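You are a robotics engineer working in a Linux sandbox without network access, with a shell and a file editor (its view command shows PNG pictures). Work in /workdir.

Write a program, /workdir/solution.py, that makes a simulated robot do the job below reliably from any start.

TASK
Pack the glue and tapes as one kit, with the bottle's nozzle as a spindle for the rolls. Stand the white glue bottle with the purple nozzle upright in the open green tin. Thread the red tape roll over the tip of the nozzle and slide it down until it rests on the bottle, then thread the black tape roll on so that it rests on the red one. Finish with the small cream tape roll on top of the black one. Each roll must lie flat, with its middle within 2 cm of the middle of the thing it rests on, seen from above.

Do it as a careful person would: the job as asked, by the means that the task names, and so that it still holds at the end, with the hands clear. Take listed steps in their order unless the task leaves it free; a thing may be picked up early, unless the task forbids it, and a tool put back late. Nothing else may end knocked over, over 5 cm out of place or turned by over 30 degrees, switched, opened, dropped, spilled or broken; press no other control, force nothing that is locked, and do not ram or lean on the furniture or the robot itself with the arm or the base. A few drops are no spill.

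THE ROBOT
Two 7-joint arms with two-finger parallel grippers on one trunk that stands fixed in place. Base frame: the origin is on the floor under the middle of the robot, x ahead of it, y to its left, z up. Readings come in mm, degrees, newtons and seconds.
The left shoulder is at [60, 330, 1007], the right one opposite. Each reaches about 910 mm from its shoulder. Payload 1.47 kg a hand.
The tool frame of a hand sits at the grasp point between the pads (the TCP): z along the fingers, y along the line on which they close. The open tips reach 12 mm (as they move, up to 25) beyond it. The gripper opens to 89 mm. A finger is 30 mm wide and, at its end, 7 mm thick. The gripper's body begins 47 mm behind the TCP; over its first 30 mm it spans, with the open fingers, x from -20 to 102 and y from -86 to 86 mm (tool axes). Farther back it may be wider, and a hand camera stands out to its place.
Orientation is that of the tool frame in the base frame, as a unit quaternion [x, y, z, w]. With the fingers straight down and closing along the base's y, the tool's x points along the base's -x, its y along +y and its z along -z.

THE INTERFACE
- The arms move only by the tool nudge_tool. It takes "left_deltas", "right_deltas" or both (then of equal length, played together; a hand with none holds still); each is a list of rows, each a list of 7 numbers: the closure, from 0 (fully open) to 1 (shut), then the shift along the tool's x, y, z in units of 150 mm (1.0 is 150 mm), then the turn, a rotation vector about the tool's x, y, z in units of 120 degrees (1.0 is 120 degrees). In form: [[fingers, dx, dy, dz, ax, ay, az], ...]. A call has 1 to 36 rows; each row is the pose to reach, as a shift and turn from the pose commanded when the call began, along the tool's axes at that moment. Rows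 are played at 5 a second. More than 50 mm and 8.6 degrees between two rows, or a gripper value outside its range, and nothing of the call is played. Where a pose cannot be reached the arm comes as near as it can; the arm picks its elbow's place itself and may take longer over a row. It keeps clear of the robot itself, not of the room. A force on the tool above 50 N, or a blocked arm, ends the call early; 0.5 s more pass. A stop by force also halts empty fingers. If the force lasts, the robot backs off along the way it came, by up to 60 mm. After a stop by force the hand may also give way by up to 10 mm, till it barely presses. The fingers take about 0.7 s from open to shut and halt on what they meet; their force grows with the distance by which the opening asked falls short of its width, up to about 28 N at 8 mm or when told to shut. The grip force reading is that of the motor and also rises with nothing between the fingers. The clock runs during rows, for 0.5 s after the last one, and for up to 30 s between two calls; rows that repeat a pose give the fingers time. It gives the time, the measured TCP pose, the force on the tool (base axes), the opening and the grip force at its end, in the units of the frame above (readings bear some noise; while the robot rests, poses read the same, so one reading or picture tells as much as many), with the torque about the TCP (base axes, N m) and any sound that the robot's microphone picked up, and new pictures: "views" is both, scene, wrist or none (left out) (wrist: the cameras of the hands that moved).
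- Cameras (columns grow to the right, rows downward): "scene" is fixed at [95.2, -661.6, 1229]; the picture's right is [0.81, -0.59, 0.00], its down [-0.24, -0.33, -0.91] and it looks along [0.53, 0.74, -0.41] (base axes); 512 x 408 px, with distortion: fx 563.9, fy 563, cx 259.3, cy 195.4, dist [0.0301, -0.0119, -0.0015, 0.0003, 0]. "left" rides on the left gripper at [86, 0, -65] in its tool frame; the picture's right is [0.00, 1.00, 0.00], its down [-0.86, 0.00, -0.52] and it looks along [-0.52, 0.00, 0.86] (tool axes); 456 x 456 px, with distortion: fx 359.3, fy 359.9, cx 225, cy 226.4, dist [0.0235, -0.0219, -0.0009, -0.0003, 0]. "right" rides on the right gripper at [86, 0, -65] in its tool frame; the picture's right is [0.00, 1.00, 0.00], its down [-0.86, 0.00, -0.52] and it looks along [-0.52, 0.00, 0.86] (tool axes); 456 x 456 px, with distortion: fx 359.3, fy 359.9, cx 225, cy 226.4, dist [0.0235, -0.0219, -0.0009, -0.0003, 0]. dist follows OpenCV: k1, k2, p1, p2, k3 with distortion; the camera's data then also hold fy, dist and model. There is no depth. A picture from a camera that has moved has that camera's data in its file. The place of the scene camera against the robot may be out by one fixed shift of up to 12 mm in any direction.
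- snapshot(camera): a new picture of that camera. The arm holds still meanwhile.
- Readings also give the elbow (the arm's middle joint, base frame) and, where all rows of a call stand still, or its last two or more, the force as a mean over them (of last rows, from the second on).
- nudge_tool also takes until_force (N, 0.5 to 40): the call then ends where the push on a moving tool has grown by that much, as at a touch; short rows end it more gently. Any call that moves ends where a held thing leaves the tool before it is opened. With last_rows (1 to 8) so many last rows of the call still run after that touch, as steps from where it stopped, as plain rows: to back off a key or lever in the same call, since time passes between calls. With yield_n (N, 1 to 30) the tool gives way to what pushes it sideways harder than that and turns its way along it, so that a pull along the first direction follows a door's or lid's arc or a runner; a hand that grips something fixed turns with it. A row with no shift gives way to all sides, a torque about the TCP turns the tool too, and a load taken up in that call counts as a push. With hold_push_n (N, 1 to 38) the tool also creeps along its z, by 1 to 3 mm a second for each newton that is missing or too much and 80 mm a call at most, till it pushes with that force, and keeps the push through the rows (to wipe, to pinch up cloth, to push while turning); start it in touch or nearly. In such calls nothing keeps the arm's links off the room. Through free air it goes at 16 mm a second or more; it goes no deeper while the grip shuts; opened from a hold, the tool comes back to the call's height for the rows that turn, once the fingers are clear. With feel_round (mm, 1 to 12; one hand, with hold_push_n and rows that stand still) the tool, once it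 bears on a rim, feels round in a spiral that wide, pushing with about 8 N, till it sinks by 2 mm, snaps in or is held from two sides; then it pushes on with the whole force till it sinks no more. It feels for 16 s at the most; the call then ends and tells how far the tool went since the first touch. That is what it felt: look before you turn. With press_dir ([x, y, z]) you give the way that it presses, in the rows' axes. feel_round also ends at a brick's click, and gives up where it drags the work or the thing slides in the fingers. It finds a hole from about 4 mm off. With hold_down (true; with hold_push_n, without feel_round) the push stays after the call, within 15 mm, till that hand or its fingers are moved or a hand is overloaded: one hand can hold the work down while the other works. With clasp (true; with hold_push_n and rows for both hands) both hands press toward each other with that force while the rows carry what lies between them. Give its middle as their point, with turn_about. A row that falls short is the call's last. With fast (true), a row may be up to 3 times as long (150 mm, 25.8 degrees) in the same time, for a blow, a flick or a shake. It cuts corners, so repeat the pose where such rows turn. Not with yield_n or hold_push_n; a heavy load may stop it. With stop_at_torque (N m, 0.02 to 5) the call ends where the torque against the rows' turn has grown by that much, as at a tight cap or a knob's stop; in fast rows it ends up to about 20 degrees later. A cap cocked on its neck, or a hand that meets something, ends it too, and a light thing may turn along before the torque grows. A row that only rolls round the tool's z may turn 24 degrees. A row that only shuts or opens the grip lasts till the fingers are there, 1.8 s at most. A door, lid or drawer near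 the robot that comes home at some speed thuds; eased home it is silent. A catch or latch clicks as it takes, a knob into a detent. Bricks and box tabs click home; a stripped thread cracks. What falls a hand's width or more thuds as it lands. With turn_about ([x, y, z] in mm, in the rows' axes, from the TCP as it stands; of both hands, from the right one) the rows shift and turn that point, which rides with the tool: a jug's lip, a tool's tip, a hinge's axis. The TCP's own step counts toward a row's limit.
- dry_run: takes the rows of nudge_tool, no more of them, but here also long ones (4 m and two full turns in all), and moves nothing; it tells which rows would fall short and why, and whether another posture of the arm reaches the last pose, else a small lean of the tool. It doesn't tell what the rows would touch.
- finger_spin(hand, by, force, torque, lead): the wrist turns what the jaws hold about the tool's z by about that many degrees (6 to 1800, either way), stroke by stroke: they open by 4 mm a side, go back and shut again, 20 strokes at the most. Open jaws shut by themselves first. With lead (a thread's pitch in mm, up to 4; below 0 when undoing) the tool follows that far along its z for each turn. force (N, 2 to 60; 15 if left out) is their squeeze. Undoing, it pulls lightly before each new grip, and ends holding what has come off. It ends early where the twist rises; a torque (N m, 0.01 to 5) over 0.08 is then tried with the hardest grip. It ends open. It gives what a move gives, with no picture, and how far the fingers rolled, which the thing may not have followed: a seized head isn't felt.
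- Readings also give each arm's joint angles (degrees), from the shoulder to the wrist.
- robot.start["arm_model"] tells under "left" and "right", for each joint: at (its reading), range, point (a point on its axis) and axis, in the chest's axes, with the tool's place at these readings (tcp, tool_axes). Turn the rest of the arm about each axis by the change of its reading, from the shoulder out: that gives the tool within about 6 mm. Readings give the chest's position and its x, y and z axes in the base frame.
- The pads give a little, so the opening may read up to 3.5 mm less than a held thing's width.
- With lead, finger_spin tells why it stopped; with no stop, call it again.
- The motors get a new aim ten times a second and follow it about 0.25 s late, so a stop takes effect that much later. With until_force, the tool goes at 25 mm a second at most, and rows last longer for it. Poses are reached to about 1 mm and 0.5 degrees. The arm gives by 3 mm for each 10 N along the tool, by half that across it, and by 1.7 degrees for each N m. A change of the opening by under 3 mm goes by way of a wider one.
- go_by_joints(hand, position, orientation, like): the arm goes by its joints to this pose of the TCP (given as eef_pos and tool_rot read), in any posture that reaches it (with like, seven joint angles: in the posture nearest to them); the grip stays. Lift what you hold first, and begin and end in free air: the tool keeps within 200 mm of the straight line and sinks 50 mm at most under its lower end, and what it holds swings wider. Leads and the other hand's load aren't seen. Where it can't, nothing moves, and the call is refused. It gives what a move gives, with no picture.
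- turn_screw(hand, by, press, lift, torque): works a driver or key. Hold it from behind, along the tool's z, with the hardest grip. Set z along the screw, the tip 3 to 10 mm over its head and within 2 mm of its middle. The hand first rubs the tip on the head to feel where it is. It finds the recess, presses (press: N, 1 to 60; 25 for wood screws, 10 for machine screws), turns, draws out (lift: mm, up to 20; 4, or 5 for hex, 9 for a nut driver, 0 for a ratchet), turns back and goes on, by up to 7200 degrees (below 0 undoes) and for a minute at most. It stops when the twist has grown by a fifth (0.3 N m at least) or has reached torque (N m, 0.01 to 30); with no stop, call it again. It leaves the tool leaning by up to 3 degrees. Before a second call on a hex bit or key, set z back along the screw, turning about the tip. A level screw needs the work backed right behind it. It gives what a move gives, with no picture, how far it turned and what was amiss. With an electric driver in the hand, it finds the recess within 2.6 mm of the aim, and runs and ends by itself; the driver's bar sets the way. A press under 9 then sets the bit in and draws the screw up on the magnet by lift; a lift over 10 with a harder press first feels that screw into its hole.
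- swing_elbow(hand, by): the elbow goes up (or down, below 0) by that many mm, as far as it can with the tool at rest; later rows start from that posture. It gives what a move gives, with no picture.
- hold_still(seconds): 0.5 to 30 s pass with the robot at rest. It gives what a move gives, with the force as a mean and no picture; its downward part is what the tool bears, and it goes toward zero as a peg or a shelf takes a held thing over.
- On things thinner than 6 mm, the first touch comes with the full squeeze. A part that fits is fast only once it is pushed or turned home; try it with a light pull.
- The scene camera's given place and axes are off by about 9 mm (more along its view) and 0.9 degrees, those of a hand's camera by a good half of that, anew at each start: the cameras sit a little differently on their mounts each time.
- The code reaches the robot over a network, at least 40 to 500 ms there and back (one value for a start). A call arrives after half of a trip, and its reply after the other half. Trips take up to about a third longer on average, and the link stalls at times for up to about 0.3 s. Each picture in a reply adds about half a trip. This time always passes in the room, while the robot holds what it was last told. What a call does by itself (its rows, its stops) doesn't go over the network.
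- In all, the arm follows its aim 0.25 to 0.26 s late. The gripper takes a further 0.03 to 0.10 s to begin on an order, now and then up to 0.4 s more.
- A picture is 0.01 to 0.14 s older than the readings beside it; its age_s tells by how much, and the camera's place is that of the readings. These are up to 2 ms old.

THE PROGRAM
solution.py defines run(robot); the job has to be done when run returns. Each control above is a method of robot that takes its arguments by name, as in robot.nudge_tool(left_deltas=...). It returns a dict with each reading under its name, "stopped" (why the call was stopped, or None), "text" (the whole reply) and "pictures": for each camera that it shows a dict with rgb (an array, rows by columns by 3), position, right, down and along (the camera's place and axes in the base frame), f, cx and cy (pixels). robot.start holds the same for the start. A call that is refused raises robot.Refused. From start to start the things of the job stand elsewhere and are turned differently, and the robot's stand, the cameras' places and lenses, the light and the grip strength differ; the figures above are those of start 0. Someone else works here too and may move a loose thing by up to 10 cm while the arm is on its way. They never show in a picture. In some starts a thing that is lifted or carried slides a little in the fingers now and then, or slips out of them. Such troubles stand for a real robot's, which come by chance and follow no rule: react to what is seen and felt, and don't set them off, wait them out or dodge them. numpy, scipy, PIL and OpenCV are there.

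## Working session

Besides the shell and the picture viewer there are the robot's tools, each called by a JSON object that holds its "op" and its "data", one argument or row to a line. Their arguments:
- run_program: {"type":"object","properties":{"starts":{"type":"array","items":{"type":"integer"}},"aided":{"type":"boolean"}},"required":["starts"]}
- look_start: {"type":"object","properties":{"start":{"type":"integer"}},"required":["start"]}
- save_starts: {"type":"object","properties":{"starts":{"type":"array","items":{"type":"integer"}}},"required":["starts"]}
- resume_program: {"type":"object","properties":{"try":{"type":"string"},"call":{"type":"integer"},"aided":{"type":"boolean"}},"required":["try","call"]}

Start 0 reads:
time_s: 0.0
left_eef_pos: [371.6, 122.9, 1073.2]
left_tool_rot: [0.0, 1.0, 0.0, 0.0]
left_force: [-0.2, 0.1, -0.7]
left_torque: [-0.03, -0.03, -0.01]
left_gripper_width: 88.9
left_grasp_force: 0.0
left_joint angles: [55.3, -21.5, -17.7, 119.7, -6.5, 80.9, -140.2]
left_elbow: [37.8, 388.5, 1298.6]
right_eef_pos: [428.3, -176.0, 1066.5]
right_tool_rot: [0.001, 1.0, 0.0, 0.001]
right_force: [-0.1, 0.5, 0.4]
right_torque: [0.03, 0.02, -0.02]
right_gripper_width: 88.7
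right_grasp_force: 0.0
right_joint angles: [83.6, -26.3, -48.8, 115.9, -19.7, 82.6, -139.4]
right_elbow: [85.8, -435.0, 1284.3]
chest position: [0.1, 0.1, 1007.1]
chest axes: [[1.0, -0.0002, 0.0], [0.0002, 1.0, 0.0], [0.0, 0.0, 1.0]]
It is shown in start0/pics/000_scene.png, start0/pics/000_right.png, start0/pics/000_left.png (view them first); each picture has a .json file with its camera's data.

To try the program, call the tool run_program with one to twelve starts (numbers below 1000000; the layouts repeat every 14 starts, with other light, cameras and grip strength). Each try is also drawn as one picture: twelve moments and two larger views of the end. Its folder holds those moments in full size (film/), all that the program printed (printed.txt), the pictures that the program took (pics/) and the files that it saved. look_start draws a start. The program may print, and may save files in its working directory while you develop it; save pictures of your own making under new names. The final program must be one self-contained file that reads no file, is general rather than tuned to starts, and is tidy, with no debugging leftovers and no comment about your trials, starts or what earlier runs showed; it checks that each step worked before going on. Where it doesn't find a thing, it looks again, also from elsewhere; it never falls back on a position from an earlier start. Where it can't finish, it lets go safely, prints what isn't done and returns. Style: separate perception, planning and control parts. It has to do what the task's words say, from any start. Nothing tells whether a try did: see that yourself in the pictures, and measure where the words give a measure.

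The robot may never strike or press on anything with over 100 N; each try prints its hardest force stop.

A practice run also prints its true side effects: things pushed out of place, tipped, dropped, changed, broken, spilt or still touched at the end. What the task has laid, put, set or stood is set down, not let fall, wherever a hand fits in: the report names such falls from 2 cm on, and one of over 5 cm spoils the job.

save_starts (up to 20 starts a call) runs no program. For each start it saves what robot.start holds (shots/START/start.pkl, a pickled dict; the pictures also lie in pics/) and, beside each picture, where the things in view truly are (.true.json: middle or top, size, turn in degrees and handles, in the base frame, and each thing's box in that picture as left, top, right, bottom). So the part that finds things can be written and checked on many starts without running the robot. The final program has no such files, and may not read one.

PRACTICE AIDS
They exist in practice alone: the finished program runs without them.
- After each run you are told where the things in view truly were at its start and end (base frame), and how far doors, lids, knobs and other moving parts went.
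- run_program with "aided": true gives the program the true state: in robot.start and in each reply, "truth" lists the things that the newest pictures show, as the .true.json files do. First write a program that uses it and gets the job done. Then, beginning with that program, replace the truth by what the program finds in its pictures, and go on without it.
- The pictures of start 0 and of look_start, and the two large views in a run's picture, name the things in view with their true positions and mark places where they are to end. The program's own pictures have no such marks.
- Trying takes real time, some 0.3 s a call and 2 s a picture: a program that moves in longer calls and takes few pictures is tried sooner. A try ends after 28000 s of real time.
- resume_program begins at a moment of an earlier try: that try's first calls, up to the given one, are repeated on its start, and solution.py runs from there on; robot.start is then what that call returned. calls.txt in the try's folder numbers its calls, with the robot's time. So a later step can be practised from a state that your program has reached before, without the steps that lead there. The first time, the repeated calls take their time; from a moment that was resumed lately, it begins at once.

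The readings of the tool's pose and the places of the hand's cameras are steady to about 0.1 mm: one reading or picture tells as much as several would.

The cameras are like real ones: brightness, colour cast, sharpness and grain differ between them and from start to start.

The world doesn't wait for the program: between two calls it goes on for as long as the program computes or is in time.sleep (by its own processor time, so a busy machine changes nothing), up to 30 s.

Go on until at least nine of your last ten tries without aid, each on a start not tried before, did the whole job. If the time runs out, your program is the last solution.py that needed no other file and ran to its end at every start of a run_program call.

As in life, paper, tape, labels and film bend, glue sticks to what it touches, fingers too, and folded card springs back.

```bash
cd /workdir; ls -laR . | head -50; cat start0/pics/*.json; nproc; python3 -c "import numpy, scipy, cv2; print(numpy.__version__, scipy.__version__, cv2.__version__)"
```

```text
.:
total 16
drwxr-xr-x  4 agent agent 4096 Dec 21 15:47 .
drwxr-xr-x 22 root  root  4096 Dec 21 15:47 ..
drwxr-xr-x  2 agent agent 4096 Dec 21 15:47 pics
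drwxr-xr-x  3 agent agent 4096 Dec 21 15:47 start0

./pics:
total 8
drwxr-xr-x 2 agent agent 4096 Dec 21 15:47 .
drwxr-xr-x 4 agent agent 4096 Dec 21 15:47 ..

./start0:
total 12
drwxr-xr-x 3 agent agent 4096 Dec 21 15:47 .
drwxr-xr-x 4 agent agent 4096 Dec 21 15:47 ..
drwxr-xr-x 2 agent agent 4096 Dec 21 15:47 pics

./start0/pics:
total 756
drwxr-xr-x 2 agent agent   4096 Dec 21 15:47 .
drwxr-xr-x 3 agent agent   4096 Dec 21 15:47 ..
-rw-r--r-- 1 agent agent    272 Jan  1  1970 000_left.json
-rw-r--r-- 1 agent agent 241629 Jan  1  1970 000_left.png
-rw-r--r-- 1 agent agent    272 Jan  1  1970 000_right.json
-rw-r--r-- 1 agent agent 231322 Jan  1  1970 000_right.png
-rw-r--r-- 1 agent agent    275 Jan  1  1970 000_scene.json
-rw-r--r-- 1 agent agent 275835 Jan  1  1970 000_scene.png
{"position": [285.6, 123.8, 1138.2], "right": [0.0008, 1.0, 0.001], "down": [0.8558, -0.0012, 0.5173], "along": [0.5173, 0.0004, -0.8558], "f": 359.3, "cx": 225.0, "cy": 226.4, "fy": 359.9, "dist": [0.0235, -0.0219, -0.0009, -0.0003, 0], "model": "radial", "age_s": 0.036}{"position": [341.1, -176.6, 1131.3], "right": [0.0012, 1.0, 0.0009], "down": [0.8554, -0.0015, 0.518], "along": [0.518, 0.0001, -0.8554], "f": 359.3, "cx": 225.0, "cy": 226.4, "fy": 359.9, "dist": [0.0235, -0.0219, -0.0009, -0.0003, 0], "model": "radial", "age_s": 0.016}{"position": [95.2, -661.6, 1229.0], "right": [0.8105, -0.5857, 0.0], "down": [-0.2398, -0.3319, -0.9123], "along": [0.5343, 0.7395, -0.4094], "f": 563.9, "cx": 259.3, "cy": 195.4, "fy": 563.0, "dist": [0.0301, -0.0119, -0.0015, 0.0003, 0], "model": "radial", "age_s": 0.045}2
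2.3.5 1.16.1 4.12.0
```

View /workdir/start0/pics/000_scene.png

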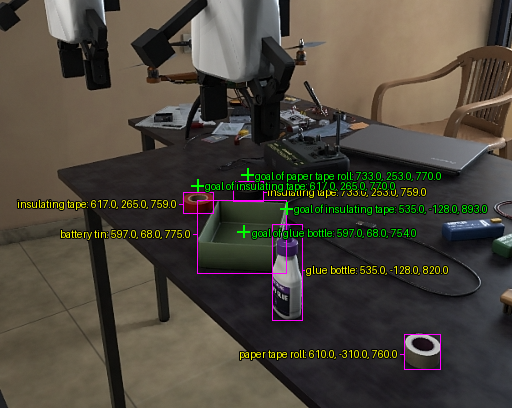

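View /workdir/start0/pics/000_right.png

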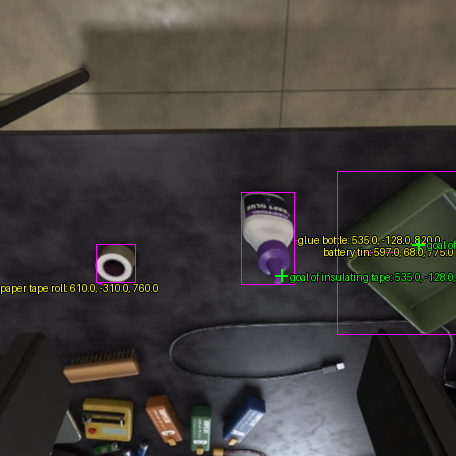

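View /workdir/start0/pics/000_left.png

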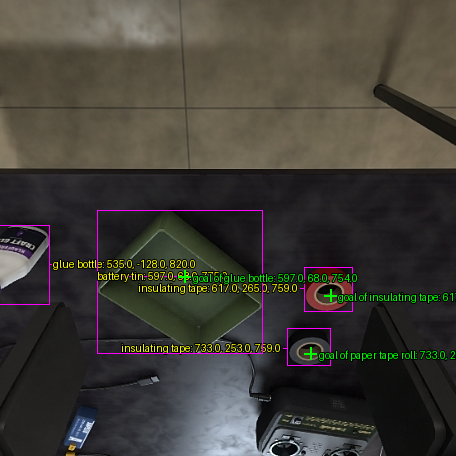

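{"op": "save_starts", "data": {
  "starts": [0,1,2,3,4,5,6,7,8,9,10,11,12,13]
}}

```text
shots/0: start.pkl, pics/000_scene.true.json, pics/000_right.true.json, pics/000_left.true.json
shots/1: start.pkl, pics/000_scene.true.json, pics/000_right.true.json, pics/000_left.true.json
shots/2: start.pkl, pics/000_scene.true.json, pics/000_right.true.json, pics/000_left.true.json
shots/3: start.pkl, pics/000_scene.true.json, pics/000_right.true.json, pics/000_left.true.json
shots/4: start.pkl, pics/000_scene.true.json, pics/000_right.true.json, pics/000_left.true.json
shots/5: start.pkl, pics/000_scene.true.json, pics/000_right.true.json, pics/000_left.true.json
shots/6: start.pkl, pics/000_scene.true.json, pics/000_right.true.json, pics/000_left.true.json
shots/7: start.pkl, pics/000_scene.true.json, pics/000_right.true.json, pics/000_left.true.json
shots/8: start.pkl, pics/000_scene.true.json, pics/000_right.true.json, pics/000_left.true.json
shots/9: start.pkl, pics/000_scene.true.json, pics/000_right.true.json, pics/000_left.true.json
shots/10: start.pkl, pics/000_scene.true.json, pics/000_right.true.json, pics/000_left.true.json
shots/11: start.pkl, pics/000_scene.true.json, pics/000_right.true.json, pics/000_left.true.json
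shots/12: start.pkl, pics/000_scene.true.json, pics/000_right.true.json, pics/000_left.true.json
shots/13: start.pkl, pics/000_scene.true.json, pics/000_right.true.json, pics/000_left.true.json
```

```bash
cd /workdir; ls -R shots/0; cat shots/0/pics/000_scene.true.json; python3 -c "
import pickle
s=pickle.load(open('shots/0/start.pkl','rb'))
for k,v in s.items():
    if k=='pictures':
        for c,p in v.items():
            print(c,{a:(b if a!='rgb' else b.shape) for a,b in p.items()})
    else: print(k,repr(v))
"
```

```text
shots/0:
pics
start.pkl

shots/0/pics:
000_left.json
000_left.png
000_left.true.json
000_right.json
000_right.png
000_right.true.json
000_scene.json
000_scene.png
000_scene.true.json
{"time_s": 0.0, "things": [{"name": "glue bottle", "centre": [535.0, -128.0, 820.0], "size": [53.0, 34.0, 140.0], "yaw": -100.0, "tilt": 0, "foot_top_z": [750.0, 890.0], "box": [272, 224, 302, 320]}, {"name": "battery tin", "top": [597.0, 68.0, 754.0], "size": [164.0, 124.0], "yaw": 46.0}, {"name": "insulating tape", "centre": [617.0, 265.0, 759.0], "size": [62.0, 62.0, 19.0], "yaw": 96.0, "tilt": 0, "foot_top_z": [750.0, 769.0], "box": [183, 192, 213, 213]}, {"name": "insulating tape", "centre": [733.0, 253.0, 759.0], "size": [62.0, 62.0, 19.0], "yaw": 41.0, "tilt": 0, "foot_top_z": [750.0, 769.0], "box": [233, 181, 263, 201]}, {"name": "paper tape roll", "centre": [610.0, -310.0, 760.0], "size": [43.0, 41.0, 21.0], "yaw": 150.0, "tilt": 0, "foot_top_z": [750.0, 771.0], "box": [404, 334, 440, 369]}, {"name": "battery tin", "centre": [597.0, 68.0, 775.0], "size": [170.0, 130.0, 50.0], "yaw": 46.0, "tilt": 0, "foot_top_z": [750.0, 800.0], "box": [197, 200, 286, 273]}]}stopped None
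text 'time_s: 0.0\nleft_eef_pos: [371.6, 122.9, 1073.2]\nleft_tool_rot: [0.0, 1.0, 0.0, 0.0]\nleft_force: [-0.2, 0.1, -0.7]\nleft_torque: [-0.03, -0.03, -0.01]\nleft_gripper_width: 88.9\nleft_grasp_force: 0.0\nleft_joint angles: [55.3, -21.5, -17.7, 119.7, -6.5, 80.9, -140.2]\nleft_elbow: [37.8, 388.5, 1298.6]\nright_eef_pos: [428.3, -176.0, 1066.5]\nright_tool_rot: [0.001, 1.0, 0.0, 0.001]\nright_force: [-0.1, 0.5, 0.4]\nright_torque: [0.03, 0.02, -0.02]\nright_gripper_width: 88.7\nright_grasp_force: 0.0\nright_joint angles: [83.6, -26.3, -48.8, 115.9, -19.7, 82.6, -139.4]\nright_elbow: [85.8, -435.0, 1284.3]\nchest position: [0.1, 0.1, 1007.1]\nchest axes: [[1.0, -0.0002, 0.0], [0.0002, 1.0, 0.0], [0.0, 0.0, 1.0]]'
time_s 0.0
left_eef_pos [371.6, 122.9, 1073.2]
left_tool_rot [0.0, 1.0, 0.0, 0.0]
left_force [-0.2, 0.1, -0.7]
left_torque [-0.03, -0.03, -0.01]
left_gripper_width 88.9
left_grasp_force 0.0
left_joint angles [55.3, -21.5, -17.7, 119.7, -6.5, 80.9, -140.2]
left_elbow [37.8, 388.5, 1298.6]
right_eef_pos [428.3, -176.0, 1066.5]
right_tool_rot [0.001, 1.0, 0.0, 0.001]
right_force [-0.1, 0.5, 0.4]
right_torque [0.03, 0.02, -0.02]
right_gripper_width 88.7
right_grasp_force 0.0
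right_joint angles [83.6, -26.3, -48.8, 115.9, -19.7, 82.6, -139.4]
right_elbow [85.8, -435.0, 1284.3]
chest position [0.1, 0.1, 1007.1]
chest axes [[1.0, -0.0002, 0.0], [0.0002, 1.0, 0.0], [0.0, 0.0, 1.0]]
scene {'position': array([  95.2, -661.6, 1229. ]), 'right': array([ 0.8105, -0.5857,  0.    ]), 'down': array([-0.2398, -0.3319, -0.9123]), 'along': array([ 0.5343,  0.7395, -0.4094]), 'f': 563.9, 'cx': 259.3, 'cy': 195.4, 'fy': 563.0, 'dist': array([ 0.0301, -0.0119, -0.0015,  0.0003,  0.    ]), 'model': 'radial', 'age_s': 0.045, 'rgb': (408, 512, 3)}
right {'position': array([ 341.1, -176.6, 1131.3]), 'right': array([1.2e-03, 1.0e+00, 9.0e-04]), 'down': array([ 0.8554, -0.0015,  0.518 ]), 'along': array([ 5.180e-01,  1.000e-04, -8.554e-01]), 'f': 359.3, 'cx': 225.0, 'cy': 226.4, 'fy': 359.9, 'dist': array([ 0.0235, -0.0219, -0.0009, -0.0003,  0.    ]), 'model': 'radial', 'age_s': 0.016, 'rgb': (456, 456, 3)}
left {'position': array([ 285.6,  123.8, 1138.2]), 'right': array([8.e-04, 1.e+00, 1.e-03]), 'down': array([ 0.8558, -0.0012,  0.5173]), 'along': array([ 5.173e-01,  4.000e-04, -8.558e-01]), 'f': 359.3, 'cx': 225.0, 'cy': 226.4, 'fy': 359.9, 'dist': array([ 0.0235, -0.0219, -0.0009, -0.0003,  0.    ]), 'model': 'radial', 'age_s': 0.036, 'rgb': (456, 456, 3)}
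arm_model {'left': {'at': [55.3, -21.5, -17.72, 119.7, -6.48, 80.93, -140.24], 'range': [[-175.0, 175.0], [-116.0, 118.0], [-175.0, 175.0], [-3.0, 181.0], [-175.0, 175.0], [-95.0, 178.0], [-175.0, 175.0]], 'point': [[60.0, 330.0, 0.0], [60.0, 330.0, 0.0], [-1.1, 418.3, 272.6], [38.5, 389.1, 290.9], [313.4, 171.7, 313.0], [313.4, 171.7, 313.0], [371.8, 123.1, 216.0]], 'axis': [[0.0, 0.0, -1.0], [0.8222, 0.5693, 0.0], [0.2086, -0.3013, -0.9304], [0.622, 0.775, -0.1115], [-0.7589, 0.6318, 0.1577], [0.6398, 0.7686, 0.0], [0.0, 0.0, 1.0]], 'slides': [False, False, False, False, False, False, False], 'tcp': [371.8, 123.1, 66.2], 'tool_axes': [[-1.0, 0.0002, 0.0], [0.0002, 1.0, 0.0], [0.0, 0.0, -1.0]]}, 'right': {'at': [83.61, -26.29, -48.76, 115.89, -19.68, 82.55, -139.36], 'range': [[-175.0, 175.0], [-116.0, 118.0], [-175.0, 175.0], [-3.0, 181.0], [-175.0, 175.0], [-95.0, 178.0], [-175.0, 175.0]], 'point': [[60.0, -330.0, 0.0], [60.0, -330.0, 0.0], [45.5, -459.0, 262.7], [88.2, -432.5, 278.0], [370.2, -225.2, 306.3], [370.2, -225.2, 306.3], [428.1, -175.8, 209.3]], 'axis': [[0.0, 0.0, 1.0], [-0.9938, 0.1113, 0.0], [-0.0493, -0.4402, 0.8965], [-0.58, 0.7434, 0.3331], [0.753, 0.6453, -0.1288], [-0.6508, 0.7593, -0.0009], [0.0012, -0.0002, -1.0]], 'slides': [False, False, False, False, False, False, False], 'tcp': [428.2, -175.8, 59.5], 'tool_axes': [[-1.0, 0.0007, -0.0012], [0.0007, 1.0, -0.0002], [0.0012, -0.0002, -1.0]]}}
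```

```bash
cd /workdir; python3 -c "
import json,pickle
for i in range(14):
    s=pickle.load(open(f'shots/{i}/start.pkl','rb'))
    print('==',i,s['left_eef_pos'],s['right_eef_pos'],s['chest position'] if 'chest position' in s else '', s['pictures']['scene']['position'])
    seen={}
    for c in ['scene','left','right']:
        t=json.load(open(f'shots/{i}/pics/000_{c}.true.json'))
        if isinstance(t,dict): t=t.get('things',t)
        for k,o in enumerate(t):
            key=json.dumps({a:b for a,b in o.items() if a not in ('box','box_px')})
            seen.setdefault(key,[]).append(c[0])
    for k,v in seen.items(): print('  ',k,v)
"
```

```text
== 0 [371.6, 122.9, 1073.2] [428.3, -176.0, 1066.5] [0.1, 0.1, 1007.1] [  95.2 -661.6 1229. ]
   {"name": "glue bottle", "centre": [535.0, -128.0, 820.0], "size": [53.0, 34.0, 140.0], "yaw": -100.0, "tilt": 0, "foot_top_z": [750.0, 890.0]} ['s', 'l', 'r']
   {"name": "battery tin", "top": [597.0, 68.0, 754.0], "size": [164.0, 124.0], "yaw": 46.0} ['s', 'l', 'r']
   {"name": "insulating tape", "centre": [617.0, 265.0, 759.0], "size": [62.0, 62.0, 19.0], "yaw": 96.0, "tilt": 0, "foot_top_z": [750.0, 769.0]} ['s', 'l', 'r']
   {"name": "insulating tape", "centre": [733.0, 253.0, 759.0], "size": [62.0, 62.0, 19.0], "yaw": 41.0, "tilt": 0, "foot_top_z": [750.0, 769.0]} ['s', 'l', 'r']
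   {"name": "paper tape roll", "centre": [610.0, -310.0, 760.0], "size": [43.0, 41.0, 21.0], "yaw": 150.0, "tilt": 0, "foot_top_z": [750.0, 771.0]} ['s', 'l', 'r']
   {"name": "battery tin", "centre": [597.0, 68.0, 775.0], "size": [170.0, 130.0, 50.0], "yaw": 46.0, "tilt": 0, "foot_top_z": [750.0, 800.0]} ['s', 'l', 'r']
== 1 [495.1, 366.6, 1064.0] [383.8, -76.7, 1075.4] [-0.3, -0.1, 1006.9] [ 898.2  756.9 1256.3]
   {"name": "glue bottle", "centre": [490.0, -40.0, 820.0], "size": [53.0, 34.0, 140.0], "yaw": 35.0, "tilt": 0, "foot_top_z": [750.0, 890.0]} ['s', 'l', 'r']
   {"name": "battery tin", "top": [620.0, 20.0, 754.0], "size": [164.0, 124.0], "yaw": -90.0} ['s', 'l', 'r']
   {"name": "insulating tape", "centre": [711.0, 336.0, 759.0], "size": [62.0, 62.0, 19.0], "yaw": 84.0, "tilt": 0, "foot_top_z": [750.0, 769.0]} ['s', 'l', 'r']
   {"name": "insulating tape", "centre": [547.0, 154.0, 759.0], "size": [62.0, 62.0, 19.0], "yaw": 94.0, "tilt": 0, "foot_top_z": [750.0, 769.0]} ['s', 'l', 'r']
   {"name": "paper tape roll", "centre": [514.0, 39.0, 760.0], "size": [43.0, 41.0, 21.0], "yaw": -171.0, "tilt": 0, "foot_top_z": [750.0, 771.0]} ['s', 'l', 'r']
   {"name": "battery tin", "centre": [620.0, 20.0, 775.0], "size": [170.0, 130.0, 50.0], "yaw": -90.0, "tilt": 0, "foot_top_z": [750.0, 800.0]} ['s', 'l', 'r']
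   {"name": "anticlockwise propeller", "centre": [739.0, 685.0, 980.0], "size": [109.0, 202.0, 26.0], "yaw": -90.0, "tilt": 0, "foot_top_z": [966.0, 993.0]} ['s', 'l', 'r']
   {"name": "earphone splitter", "centre": [766.0, 424.0, 753.0], "size": [7.0, 5.0, 16.0], "yaw": 165.0, "tilt": 88, "foot_top_z": [750.0, 756.0]} ['s', 'l', 'r']
== 2 [443.1, 133.3, 1051.0] [401.9, -229.4, 1033.3] [0.1, 0.0, 1006.9] [1548.8   82.  1367.7]
   {"name": "glue bottle", "centre": [695.0, -245.0, 820.0], "size": [53.0, 34.0, 140.0], "yaw": -152.0, "tilt": 0, "foot_top_z": [750.0, 890.0]} ['s', 'l', 'r']
   {"name": "battery tin", "top": [582.0, 17.0, 754.0], "size": [164.0, 124.0], "yaw": -19.0} ['s', 'l', 'r']
   {"name": "insulating tape", "centre": [649.0, 161.0, 759.0], "size": [62.0, 62.0, 19.0], "yaw": 13.0, "tilt": 0, "foot_top_z": [750.0, 769.0]} ['s', 'l', 'r']
   {"name": "insulating tape", "centre": [542.0, 185.0, 759.0], "size": [62.0, 62.0, 19.0], "yaw": 24.0, "tilt": 0, "foot_top_z": [750.0, 769.0]} ['s', 'l', 'r']
   {"name": "paper tape roll", "centre": [534.0, -112.0, 760.0], "size": [43.0, 41.0, 21.0], "yaw": -95.0, "tilt": 0, "foot_top_z": [750.0, 771.0]} ['s', 'l', 'r']
   {"name": "battery tin", "centre": [582.0, 17.0, 775.0], "size": [170.0, 130.0, 50.0], "yaw": -19.0, "tilt": 0, "foot_top_z": [750.0, 800.0]} ['s', 'l', 'r']
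== 3 [429.2, 173.8, 1057.2] [456.5, -660.5, 1080.5] [-0.1, -0.0, 1007.2] [1045.9  782.7 1285.1]
   {"name": "glue bottle", "centre": [688.0, -200.0, 820.0], "size": [53.0, 34.0, 140.0], "yaw": -25.0, "tilt": 0, "foot_top_z": [750.0, 890.0]} ['s', 'l', 'r']
   {"name": "battery tin", "top": [574.0, 137.0, 754.0], "size": [164.0, 124.0], "yaw": 73.0} ['s', 'l', 'r']
   {"name": "insulating tape", "centre": [725.0, 217.0, 759.0], "size": [62.0, 62.0, 19.0], "yaw": -143.0, "tilt": 0, "foot_top_z": [750.0, 769.0]} ['s', 'l', 'r']
   {"name": "insulating tape", "centre": [615.0, 481.0, 759.0], "size": [62.0, 62.0, 19.0], "yaw": 59.0, "tilt": 0, "foot_top_z": [750.0, 769.0]} ['s', 'l', 'r']
   {"name": "paper tape roll", "centre": [553.0, -222.0, 760.0], "size": [43.0, 41.0, 21.0], "yaw": -76.0, "tilt": 0, "foot_top_z": [750.0, 771.0]} ['s', 'l', 'r']
   {"name": "battery tin", "centre": [574.0, 137.0, 775.0], "size": [170.0, 130.0, 50.0], "yaw": 73.0, "tilt": 0, "foot_top_z": [750.0, 800.0]} ['s', 'l', 'r']
== 4 [382.6, 83.7, 1056.0] [324.7, -630.5, 1083.0] [-0.0, 0.0, 1007.0] [1057.6  679.7 1280.3]
   {"name": "glue bottle", "centre": [715.0, -363.0, 820.0], "size": [53.0, 34.0, 140.0], "yaw": -178.0, "tilt": 0, "foot_top_z": [750.0, 890.0]} ['s', 'l', 'r']
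   {"name": "battery tin", "top": [666.0, 21.0, 754.0], "size": [164.0, 124.0], "yaw": -125.0} ['s', 'l', 'r']
   {"name": "insulating tape", "centre": [671.0, 258.0, 759.0], "size": [62.0, 62.0, 19.0], "yaw": 140.0, "tilt": 0, "foot_top_z": [750.0, 769.0]} ['s', 'l', 'r']
   {"name": "insulating tape", "centre": [862.0, 298.0, 759.0], "size": [62.0, 62.0, 19.0], "yaw": -89.0, "tilt": 0, "foot_top_z": [750.0, 769.0]} ['s', 'l', 'r']
   {"name": "paper tape roll", "centre": [698.0, -278.0, 760.0], "size": [43.0, 41.0, 21.0], "yaw": 83.0, "tilt": 0, "foot_top_z": [750.0, 771.0]} ['s', 'l', 'r']
   {"name": "battery tin", "centre": [666.0, 21.0, 775.0], "size": [170.0, 130.0, 50.0], "yaw": -125.0, "tilt": 0, "foot_top_z": [750.0, 800.0]} ['s', 'l', 'r']
== 5 [371.4, 123.9, 1072.5] [433.8, -160.9, 1041.2] [-0.0, -0.1, 1006.9] [  54.1 -581.1 1205.7]
   {"name": "glue bottle", "centre": [640.0, -120.0, 820.0], "size": [53.0, 34.0, 140.0], "yaw": 93.0, "tilt": 0, "foot_top_z": [750.0, 890.0]} ['s', 'l', 'r']
   {"name": "battery tin", "top": [645.0, 33.0, 754.0], "size": [164.0, 124.0], "yaw": 15.0} ['s', 'l', 'r']
   {"name": "insulating tape", "centre": [788.0, 250.0, 759.0], "size": [62.0, 62.0, 19.0], "yaw": 110.0, "tilt": 0, "foot_top_z": [750.0, 769.0]} ['s', 'l', 'r']
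   {"name": "insulating tape", "centre": [613.0, 321.0, 759.0], "size": [62.0, 62.0, 19.0], "yaw": -153.0, "tilt": 0, "foot_top_z": [750.0, 769.0]} ['s', 'l', 'r']
   {"name": "paper tape roll", "centre": [725.0, -306.0, 760.0], "size": [43.0, 41.0, 21.0], "yaw": -112.0, "tilt": 0, "foot_top_z": [750.0, 771.0]} ['s', 'l', 'r']
   {"name": "battery tin", "centre": [645.0, 33.0, 775.0], "size": [170.0, 130.0, 50.0], "yaw": 15.0, "tilt": 0, "foot_top_z": [750.0, 800.0]} ['s', 'l', 'r']
== 6 [371.6, 123.2, 1078.6] [315.2, -638.7, 1057.3] [0.0, 0.1, 1006.9] [ 846.7  775.5 1286.9]
   {"name": "glue bottle", "centre": [803.0, -406.0, 820.0], "size": [53.0, 34.0, 140.0], "yaw": 103.0, "tilt": 0, "foot_top_z": [750.0, 890.0]} ['s', 'l', 'r']
   {"name": "battery tin", "top": [720.0, 20.0, 754.0], "size": [164.0, 124.0], "yaw": -90.0} ['s', 'l', 'r']
   {"name": "insulating tape", "centre": [596.0, 106.0, 759.0], "size": [62.0, 62.0, 19.0], "yaw": -110.0, "tilt": 0, "foot_top_z": [750.0, 769.0]} ['s', 'l', 'r']
   {"name": "insulating tape", "centre": [858.0, 306.0, 759.0], "size": [62.0, 62.0, 19.0], "yaw": 62.0, "tilt": 0, "foot_top_z": [750.0, 769.0]} ['s', 'l', 'r']
   {"name": "paper tape roll", "centre": [570.0, -190.0, 760.0], "size": [43.0, 41.0, 21.0], "yaw": 6.0, "tilt": 0, "foot_top_z": [750.0, 771.0]} ['s', 'l', 'r']
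== 7 [433.6, 161.7, 1057.4] [452.6, -665.2, 1080.7] [-0.1, -0.0, 1006.9] [  874.7 -1017.   1311.4]
   {"name": "glue bottle", "centre": [706.0, -168.0, 820.0], "size": [53.0, 34.0, 140.0], "yaw": 56.0, "tilt": 0, "foot_top_z": [750.0, 890.0]} ['s', 'l', 'r']
   {"name": "battery tin", "top": [685.0, 24.0, 754.0], "size": [164.0, 124.0], "yaw": 130.0} ['s', 'l', 'r']
   {"name": "insulating tape", "centre": [605.0, 352.0, 759.0], "size": [62.0, 62.0, 19.0], "yaw": -69.0, "tilt": 0, "foot_top_z": [750.0, 769.0]} ['s', 'l', 'r']
   {"name": "insulating tape", "centre": [719.0, 455.0, 759.0], "size": [62.0, 62.0, 19.0], "yaw": 11.0, "tilt": 0, "foot_top_z": [750.0, 769.0]} ['s', 'l', 'r']
   {"name": "paper tape roll", "centre": [673.0, -317.0, 760.0], "size": [43.0, 41.0, 21.0], "yaw": 163.0, "tilt": 0, "foot_top_z": [750.0, 771.0]} ['s', 'l', 'r']
   {"name": "battery tin", "centre": [685.0, 24.0, 775.0], "size": [170.0, 130.0, 50.0], "yaw": 130.0, "tilt": 0, "foot_top_z": [750.0, 800.0]} ['s', 'l', 'r']
== 8 [389.1, 45.3, 1085.7] [426.9, -334.9, 1056.8] [-0.0, 0.1, 1007.1] [1175.3   64.2 1247.2]
   {"name": "glue bottle", "centre": [608.0, -388.0, 820.0], "size": [53.0, 34.0, 140.0], "yaw": 176.0, "tilt": 0, "foot_top_z": [750.0, 890.0]} ['s', 'l', 'r']
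   {"name": "battery tin", "top": [532.0, -96.0, 754.0], "size": [164.0, 124.0], "yaw": -178.0} ['s', 'l', 'r']
   {"name": "insulating tape", "centre": [495.0, 66.0, 759.0], "size": [62.0, 62.0, 19.0], "yaw": 18.0, "tilt": 0, "foot_top_z": [750.0, 769.0]} ['s', 'l', 'r']
   {"name": "insulating tape", "centre": [642.0, 119.0, 759.0], "size": [62.0, 62.0, 19.0], "yaw": -129.0, "tilt": 0, "foot_top_z": [750.0, 769.0]} ['s', 'l', 'r']
   {"name": "paper tape roll", "centre": [582.0, -308.0, 760.0], "size": [43.0, 41.0, 21.0], "yaw": -130.0, "tilt": 0, "foot_top_z": [750.0, 771.0]} ['s', 'l', 'r']
   {"name": "battery tin", "centre": [532.0, -96.0, 775.0], "size": [170.0, 130.0, 50.0], "yaw": -178.0, "tilt": 0, "foot_top_z": [750.0, 800.0]} ['s', 'l', 'r']
== 9 [408.5, 217.8, 1041.1] [377.9, -102.5, 1093.0] [0.2, 0.1, 1007.1] [1236.5  425.8 1225.1]
   {"name": "glue bottle", "centre": [626.0, -53.0, 820.0], "size": [53.0, 34.0, 140.0], "yaw": 173.0, "tilt": 0, "foot_top_z": [750.0, 890.0]} ['s', 'l', 'r']
   {"name": "battery tin", "top": [713.0, 91.0, 754.0], "size": [164.0, 124.0], "yaw": 90.0} ['s', 'l', 'r']
   {"name": "insulating tape", "centre": [648.0, 357.0, 759.0], "size": [62.0, 62.0, 19.0], "yaw": 65.0, "tilt": 0, "foot_top_z": [750.0, 769.0]} ['s', 'l', 'r']
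   {"name": "insulating tape", "centre": [615.0, 246.0, 759.0], "size": [62.0, 62.0, 19.0], "yaw": -137.0, "tilt": 0, "foot_top_z": [750.0, 769.0]} ['s', 'l', 'r']
   {"name": "paper tape roll", "centre": [653.0, -151.0, 760.0], "size": [43.0, 41.0, 21.0], "yaw": -136.0, "tilt": 0, "foot_top_z": [750.0, 771.0]} ['s', 'l', 'r']
   {"name": "battery tin", "centre": [713.0, 91.0, 775.0], "size": [170.0, 130.0, 50.0], "yaw": 90.0, "tilt": 0, "foot_top_z": [750.0, 800.0]} ['s', 'l', 'r']
== 10 [356.7, 161.8, 1097.4] [347.2, -609.3, 1106.0] [0.1, -0.1, 1007.2] [1202.3  757.5 1097.4]
   {"name": "glue bottle", "centre": [827.0, -253.0, 820.0], "size": [53.0, 34.0, 140.0], "yaw": -6.0, "tilt": 0, "foot_top_z": [750.0, 890.0]} ['s', 'l', 'r']
   {"name": "battery tin", "top": [674.0, 28.0, 754.0], "size": [164.0, 124.0], "yaw": 117.0} ['s', 'l', 'r']
   {"name": "insulating tape", "centre": [720.0, 222.0, 759.0], "size": [62.0, 62.0, 19.0], "yaw": 12.0, "tilt": 0, "foot_top_z": [750.0, 769.0]} ['s', 'l', 'r']
   {"name": "insulating tape", "centre": [723.0, 428.0, 759.0], "size": [62.0, 62.0, 19.0], "yaw": -92.0, "tilt": 0, "foot_top_z": [750.0, 769.0]} ['s', 'l', 'r']
   {"name": "paper tape roll", "centre": [759.0, -270.0, 760.0], "size": [43.0, 41.0, 21.0], "yaw": -166.0, "tilt": 0, "foot_top_z": [750.0, 771.0]} ['s', 'l', 'r']
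== 11 [419.8, 277.0, 1045.8] [436.9, -152.5, 1038.2] [-0.2, -0.1, 1007.1] [1170.6  472.4 1273.2]
   {"name": "glue bottle", "centre": [668.0, -79.0, 820.0], "size": [53.0, 34.0, 140.0], "yaw": -65.0, "tilt": 0, "foot_top_z": [750.0, 890.0]} ['s', 'l', 'r']
   {"name": "battery tin", "top": [525.0, 64.0, 754.0], "size": [164.0, 124.0], "yaw": 20.0} ['s', 'l', 'r']
   {"name": "insulating tape", "centre": [580.0, 314.0, 759.0], "size": [62.0, 62.0, 19.0], "yaw": 139.0, "tilt": 0, "foot_top_z": [750.0, 769.0]} ['s', 'l', 'r']
   {"name": "insulating tape", "centre": [640.0, 454.0, 759.0], "size": [62.0, 62.0, 19.0], "yaw": -107.0, "tilt": 0, "foot_top_z": [750.0, 769.0]} ['s', 'l', 'r']
   {"name": "paper tape roll", "centre": [594.0, -70.0, 760.0], "size": [43.0, 41.0, 21.0], "yaw": 28.0, "tilt": 0, "foot_top_z": [750.0, 771.0]} ['s', 'l', 'r']
   {"name": "battery tin", "centre": [525.0, 64.0, 775.0], "size": [170.0, 130.0, 50.0], "yaw": 20.0, "tilt": 0, "foot_top_z": [750.0, 800.0]} ['s', 'l', 'r']
== 12 [427.2, 177.9, 1042.8] [353.7, -602.2, 1040.9] [-0.1, -0.1, 1006.8] [1404.4  502.3 1218.1]
   {"name": "glue bottle", "centre": [819.0, -393.0, 820.0], "size": [53.0, 34.0, 140.0], "yaw": -106.0, "tilt": 0, "foot_top_z": [750.0, 890.0]} ['s', 'l', 'r']
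   {"name": "battery tin", "top": [625.0, 189.0, 754.0], "size": [164.0, 124.0], "yaw": 113.0} ['s', 'l', 'r']
   {"name": "insulating tape", "centre": [838.0, 255.0, 759.0], "size": [62.0, 62.0, 19.0], "yaw": 101.0, "tilt": 0, "foot_top_z": [750.0, 769.0]} ['s', 'l', 'r']
   {"name": "insulating tape", "centre": [632.0, 410.0, 759.0], "size": [62.0, 62.0, 19.0], "yaw": 15.0, "tilt": 0, "foot_top_z": [750.0, 769.0]} ['s', 'l', 'r']
   {"name": "paper tape roll", "centre": [599.0, -56.0, 760.0], "size": [43.0, 41.0, 21.0], "yaw": -124.0, "tilt": 0, "foot_top_z": [750.0, 771.0]} ['s', 'l', 'r']
   {"name": "battery tin", "centre": [625.0, 189.0, 775.0], "size": [170.0, 130.0, 50.0], "yaw": 113.0, "tilt": 0, "foot_top_z": [750.0, 800.0]} ['s', 'l', 'r']
== 13 [380.3, 93.2, 1120.2] [277.3, -666.3, 1039.9] [-0.2, -0.0, 1007.0] [1360.9  304.  1243.3]
   {"name": "glue bottle", "centre": [723.0, -466.0, 820.0], "size": [53.0, 34.0, 140.0], "yaw": 110.0, "tilt": 0, "foot_top_z": [750.0, 890.0]} ['s', 'l', 'r']
   {"name": "battery tin", "top": [682.0, -139.0, 754.0], "size": [164.0, 124.0], "yaw": -122.0} ['s', 'l', 'r']
   {"name": "insulating tape", "centre": [869.0, 171.0, 759.0], "size": [62.0, 62.0, 19.0], "yaw": -8.0, "tilt": 0, "foot_top_z": [750.0, 769.0]} ['s', 'l', 'r']
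   {"name": "insulating tape", "centre": [662.0, 149.0, 759.0], "size": [62.0, 62.0, 19.0], "yaw": 118.0, "tilt": 0, "foot_top_z": [750.0, 769.0]} ['s', 'l', 'r']
   {"name": "paper tape roll", "centre": [730.0, -353.0, 760.0], "size": [43.0, 41.0, 21.0], "yaw": 41.0, "tilt": 0, "foot_top_z": [750.0, 771.0]} ['s', 'l', 'r']
```

```bash
cd /workdir; mkdir -p viz; cat > montage.py <<'E'
import pickle,cv2,numpy as np,sys
def row(i):
    s=pickle.load(open(f'shots/{i}/start.pkl','rb'))
    ims=[]
    for c in ['scene','right','left']:
        im=s['pictures'][c]['rgb'][...,::-1].copy()
        if im.shape[0]!=456: im=cv2.copyMakeBorder(im,0,456-im.shape[0],0,0,0)
        cv2.putText(im,f'{i} {c}',(5,15),0,0.5,(0,255,255),1)
        ims.append(im)
    return np.hstack(ims)
ids=[int(a) for a in sys.argv[2:]]
rows=[row(i) for i in ids]
w=max(r.shape[1] for r in rows)
rows=[cv2.copyMakeBorder(r,0,0,0,w-r.shape[1],0) for r in rows]
cv2.imwrite(sys.argv[1],np.vstack(rows))
E
python3 montage.py viz/m0.png 0 1 2 3; python3 montage.py viz/m1.png 4 5 6 7; python3 montage.py viz/m2.png 8 9 10; python3 montage.py viz/m3.png 11 12 13
```

```text
(no output)
```

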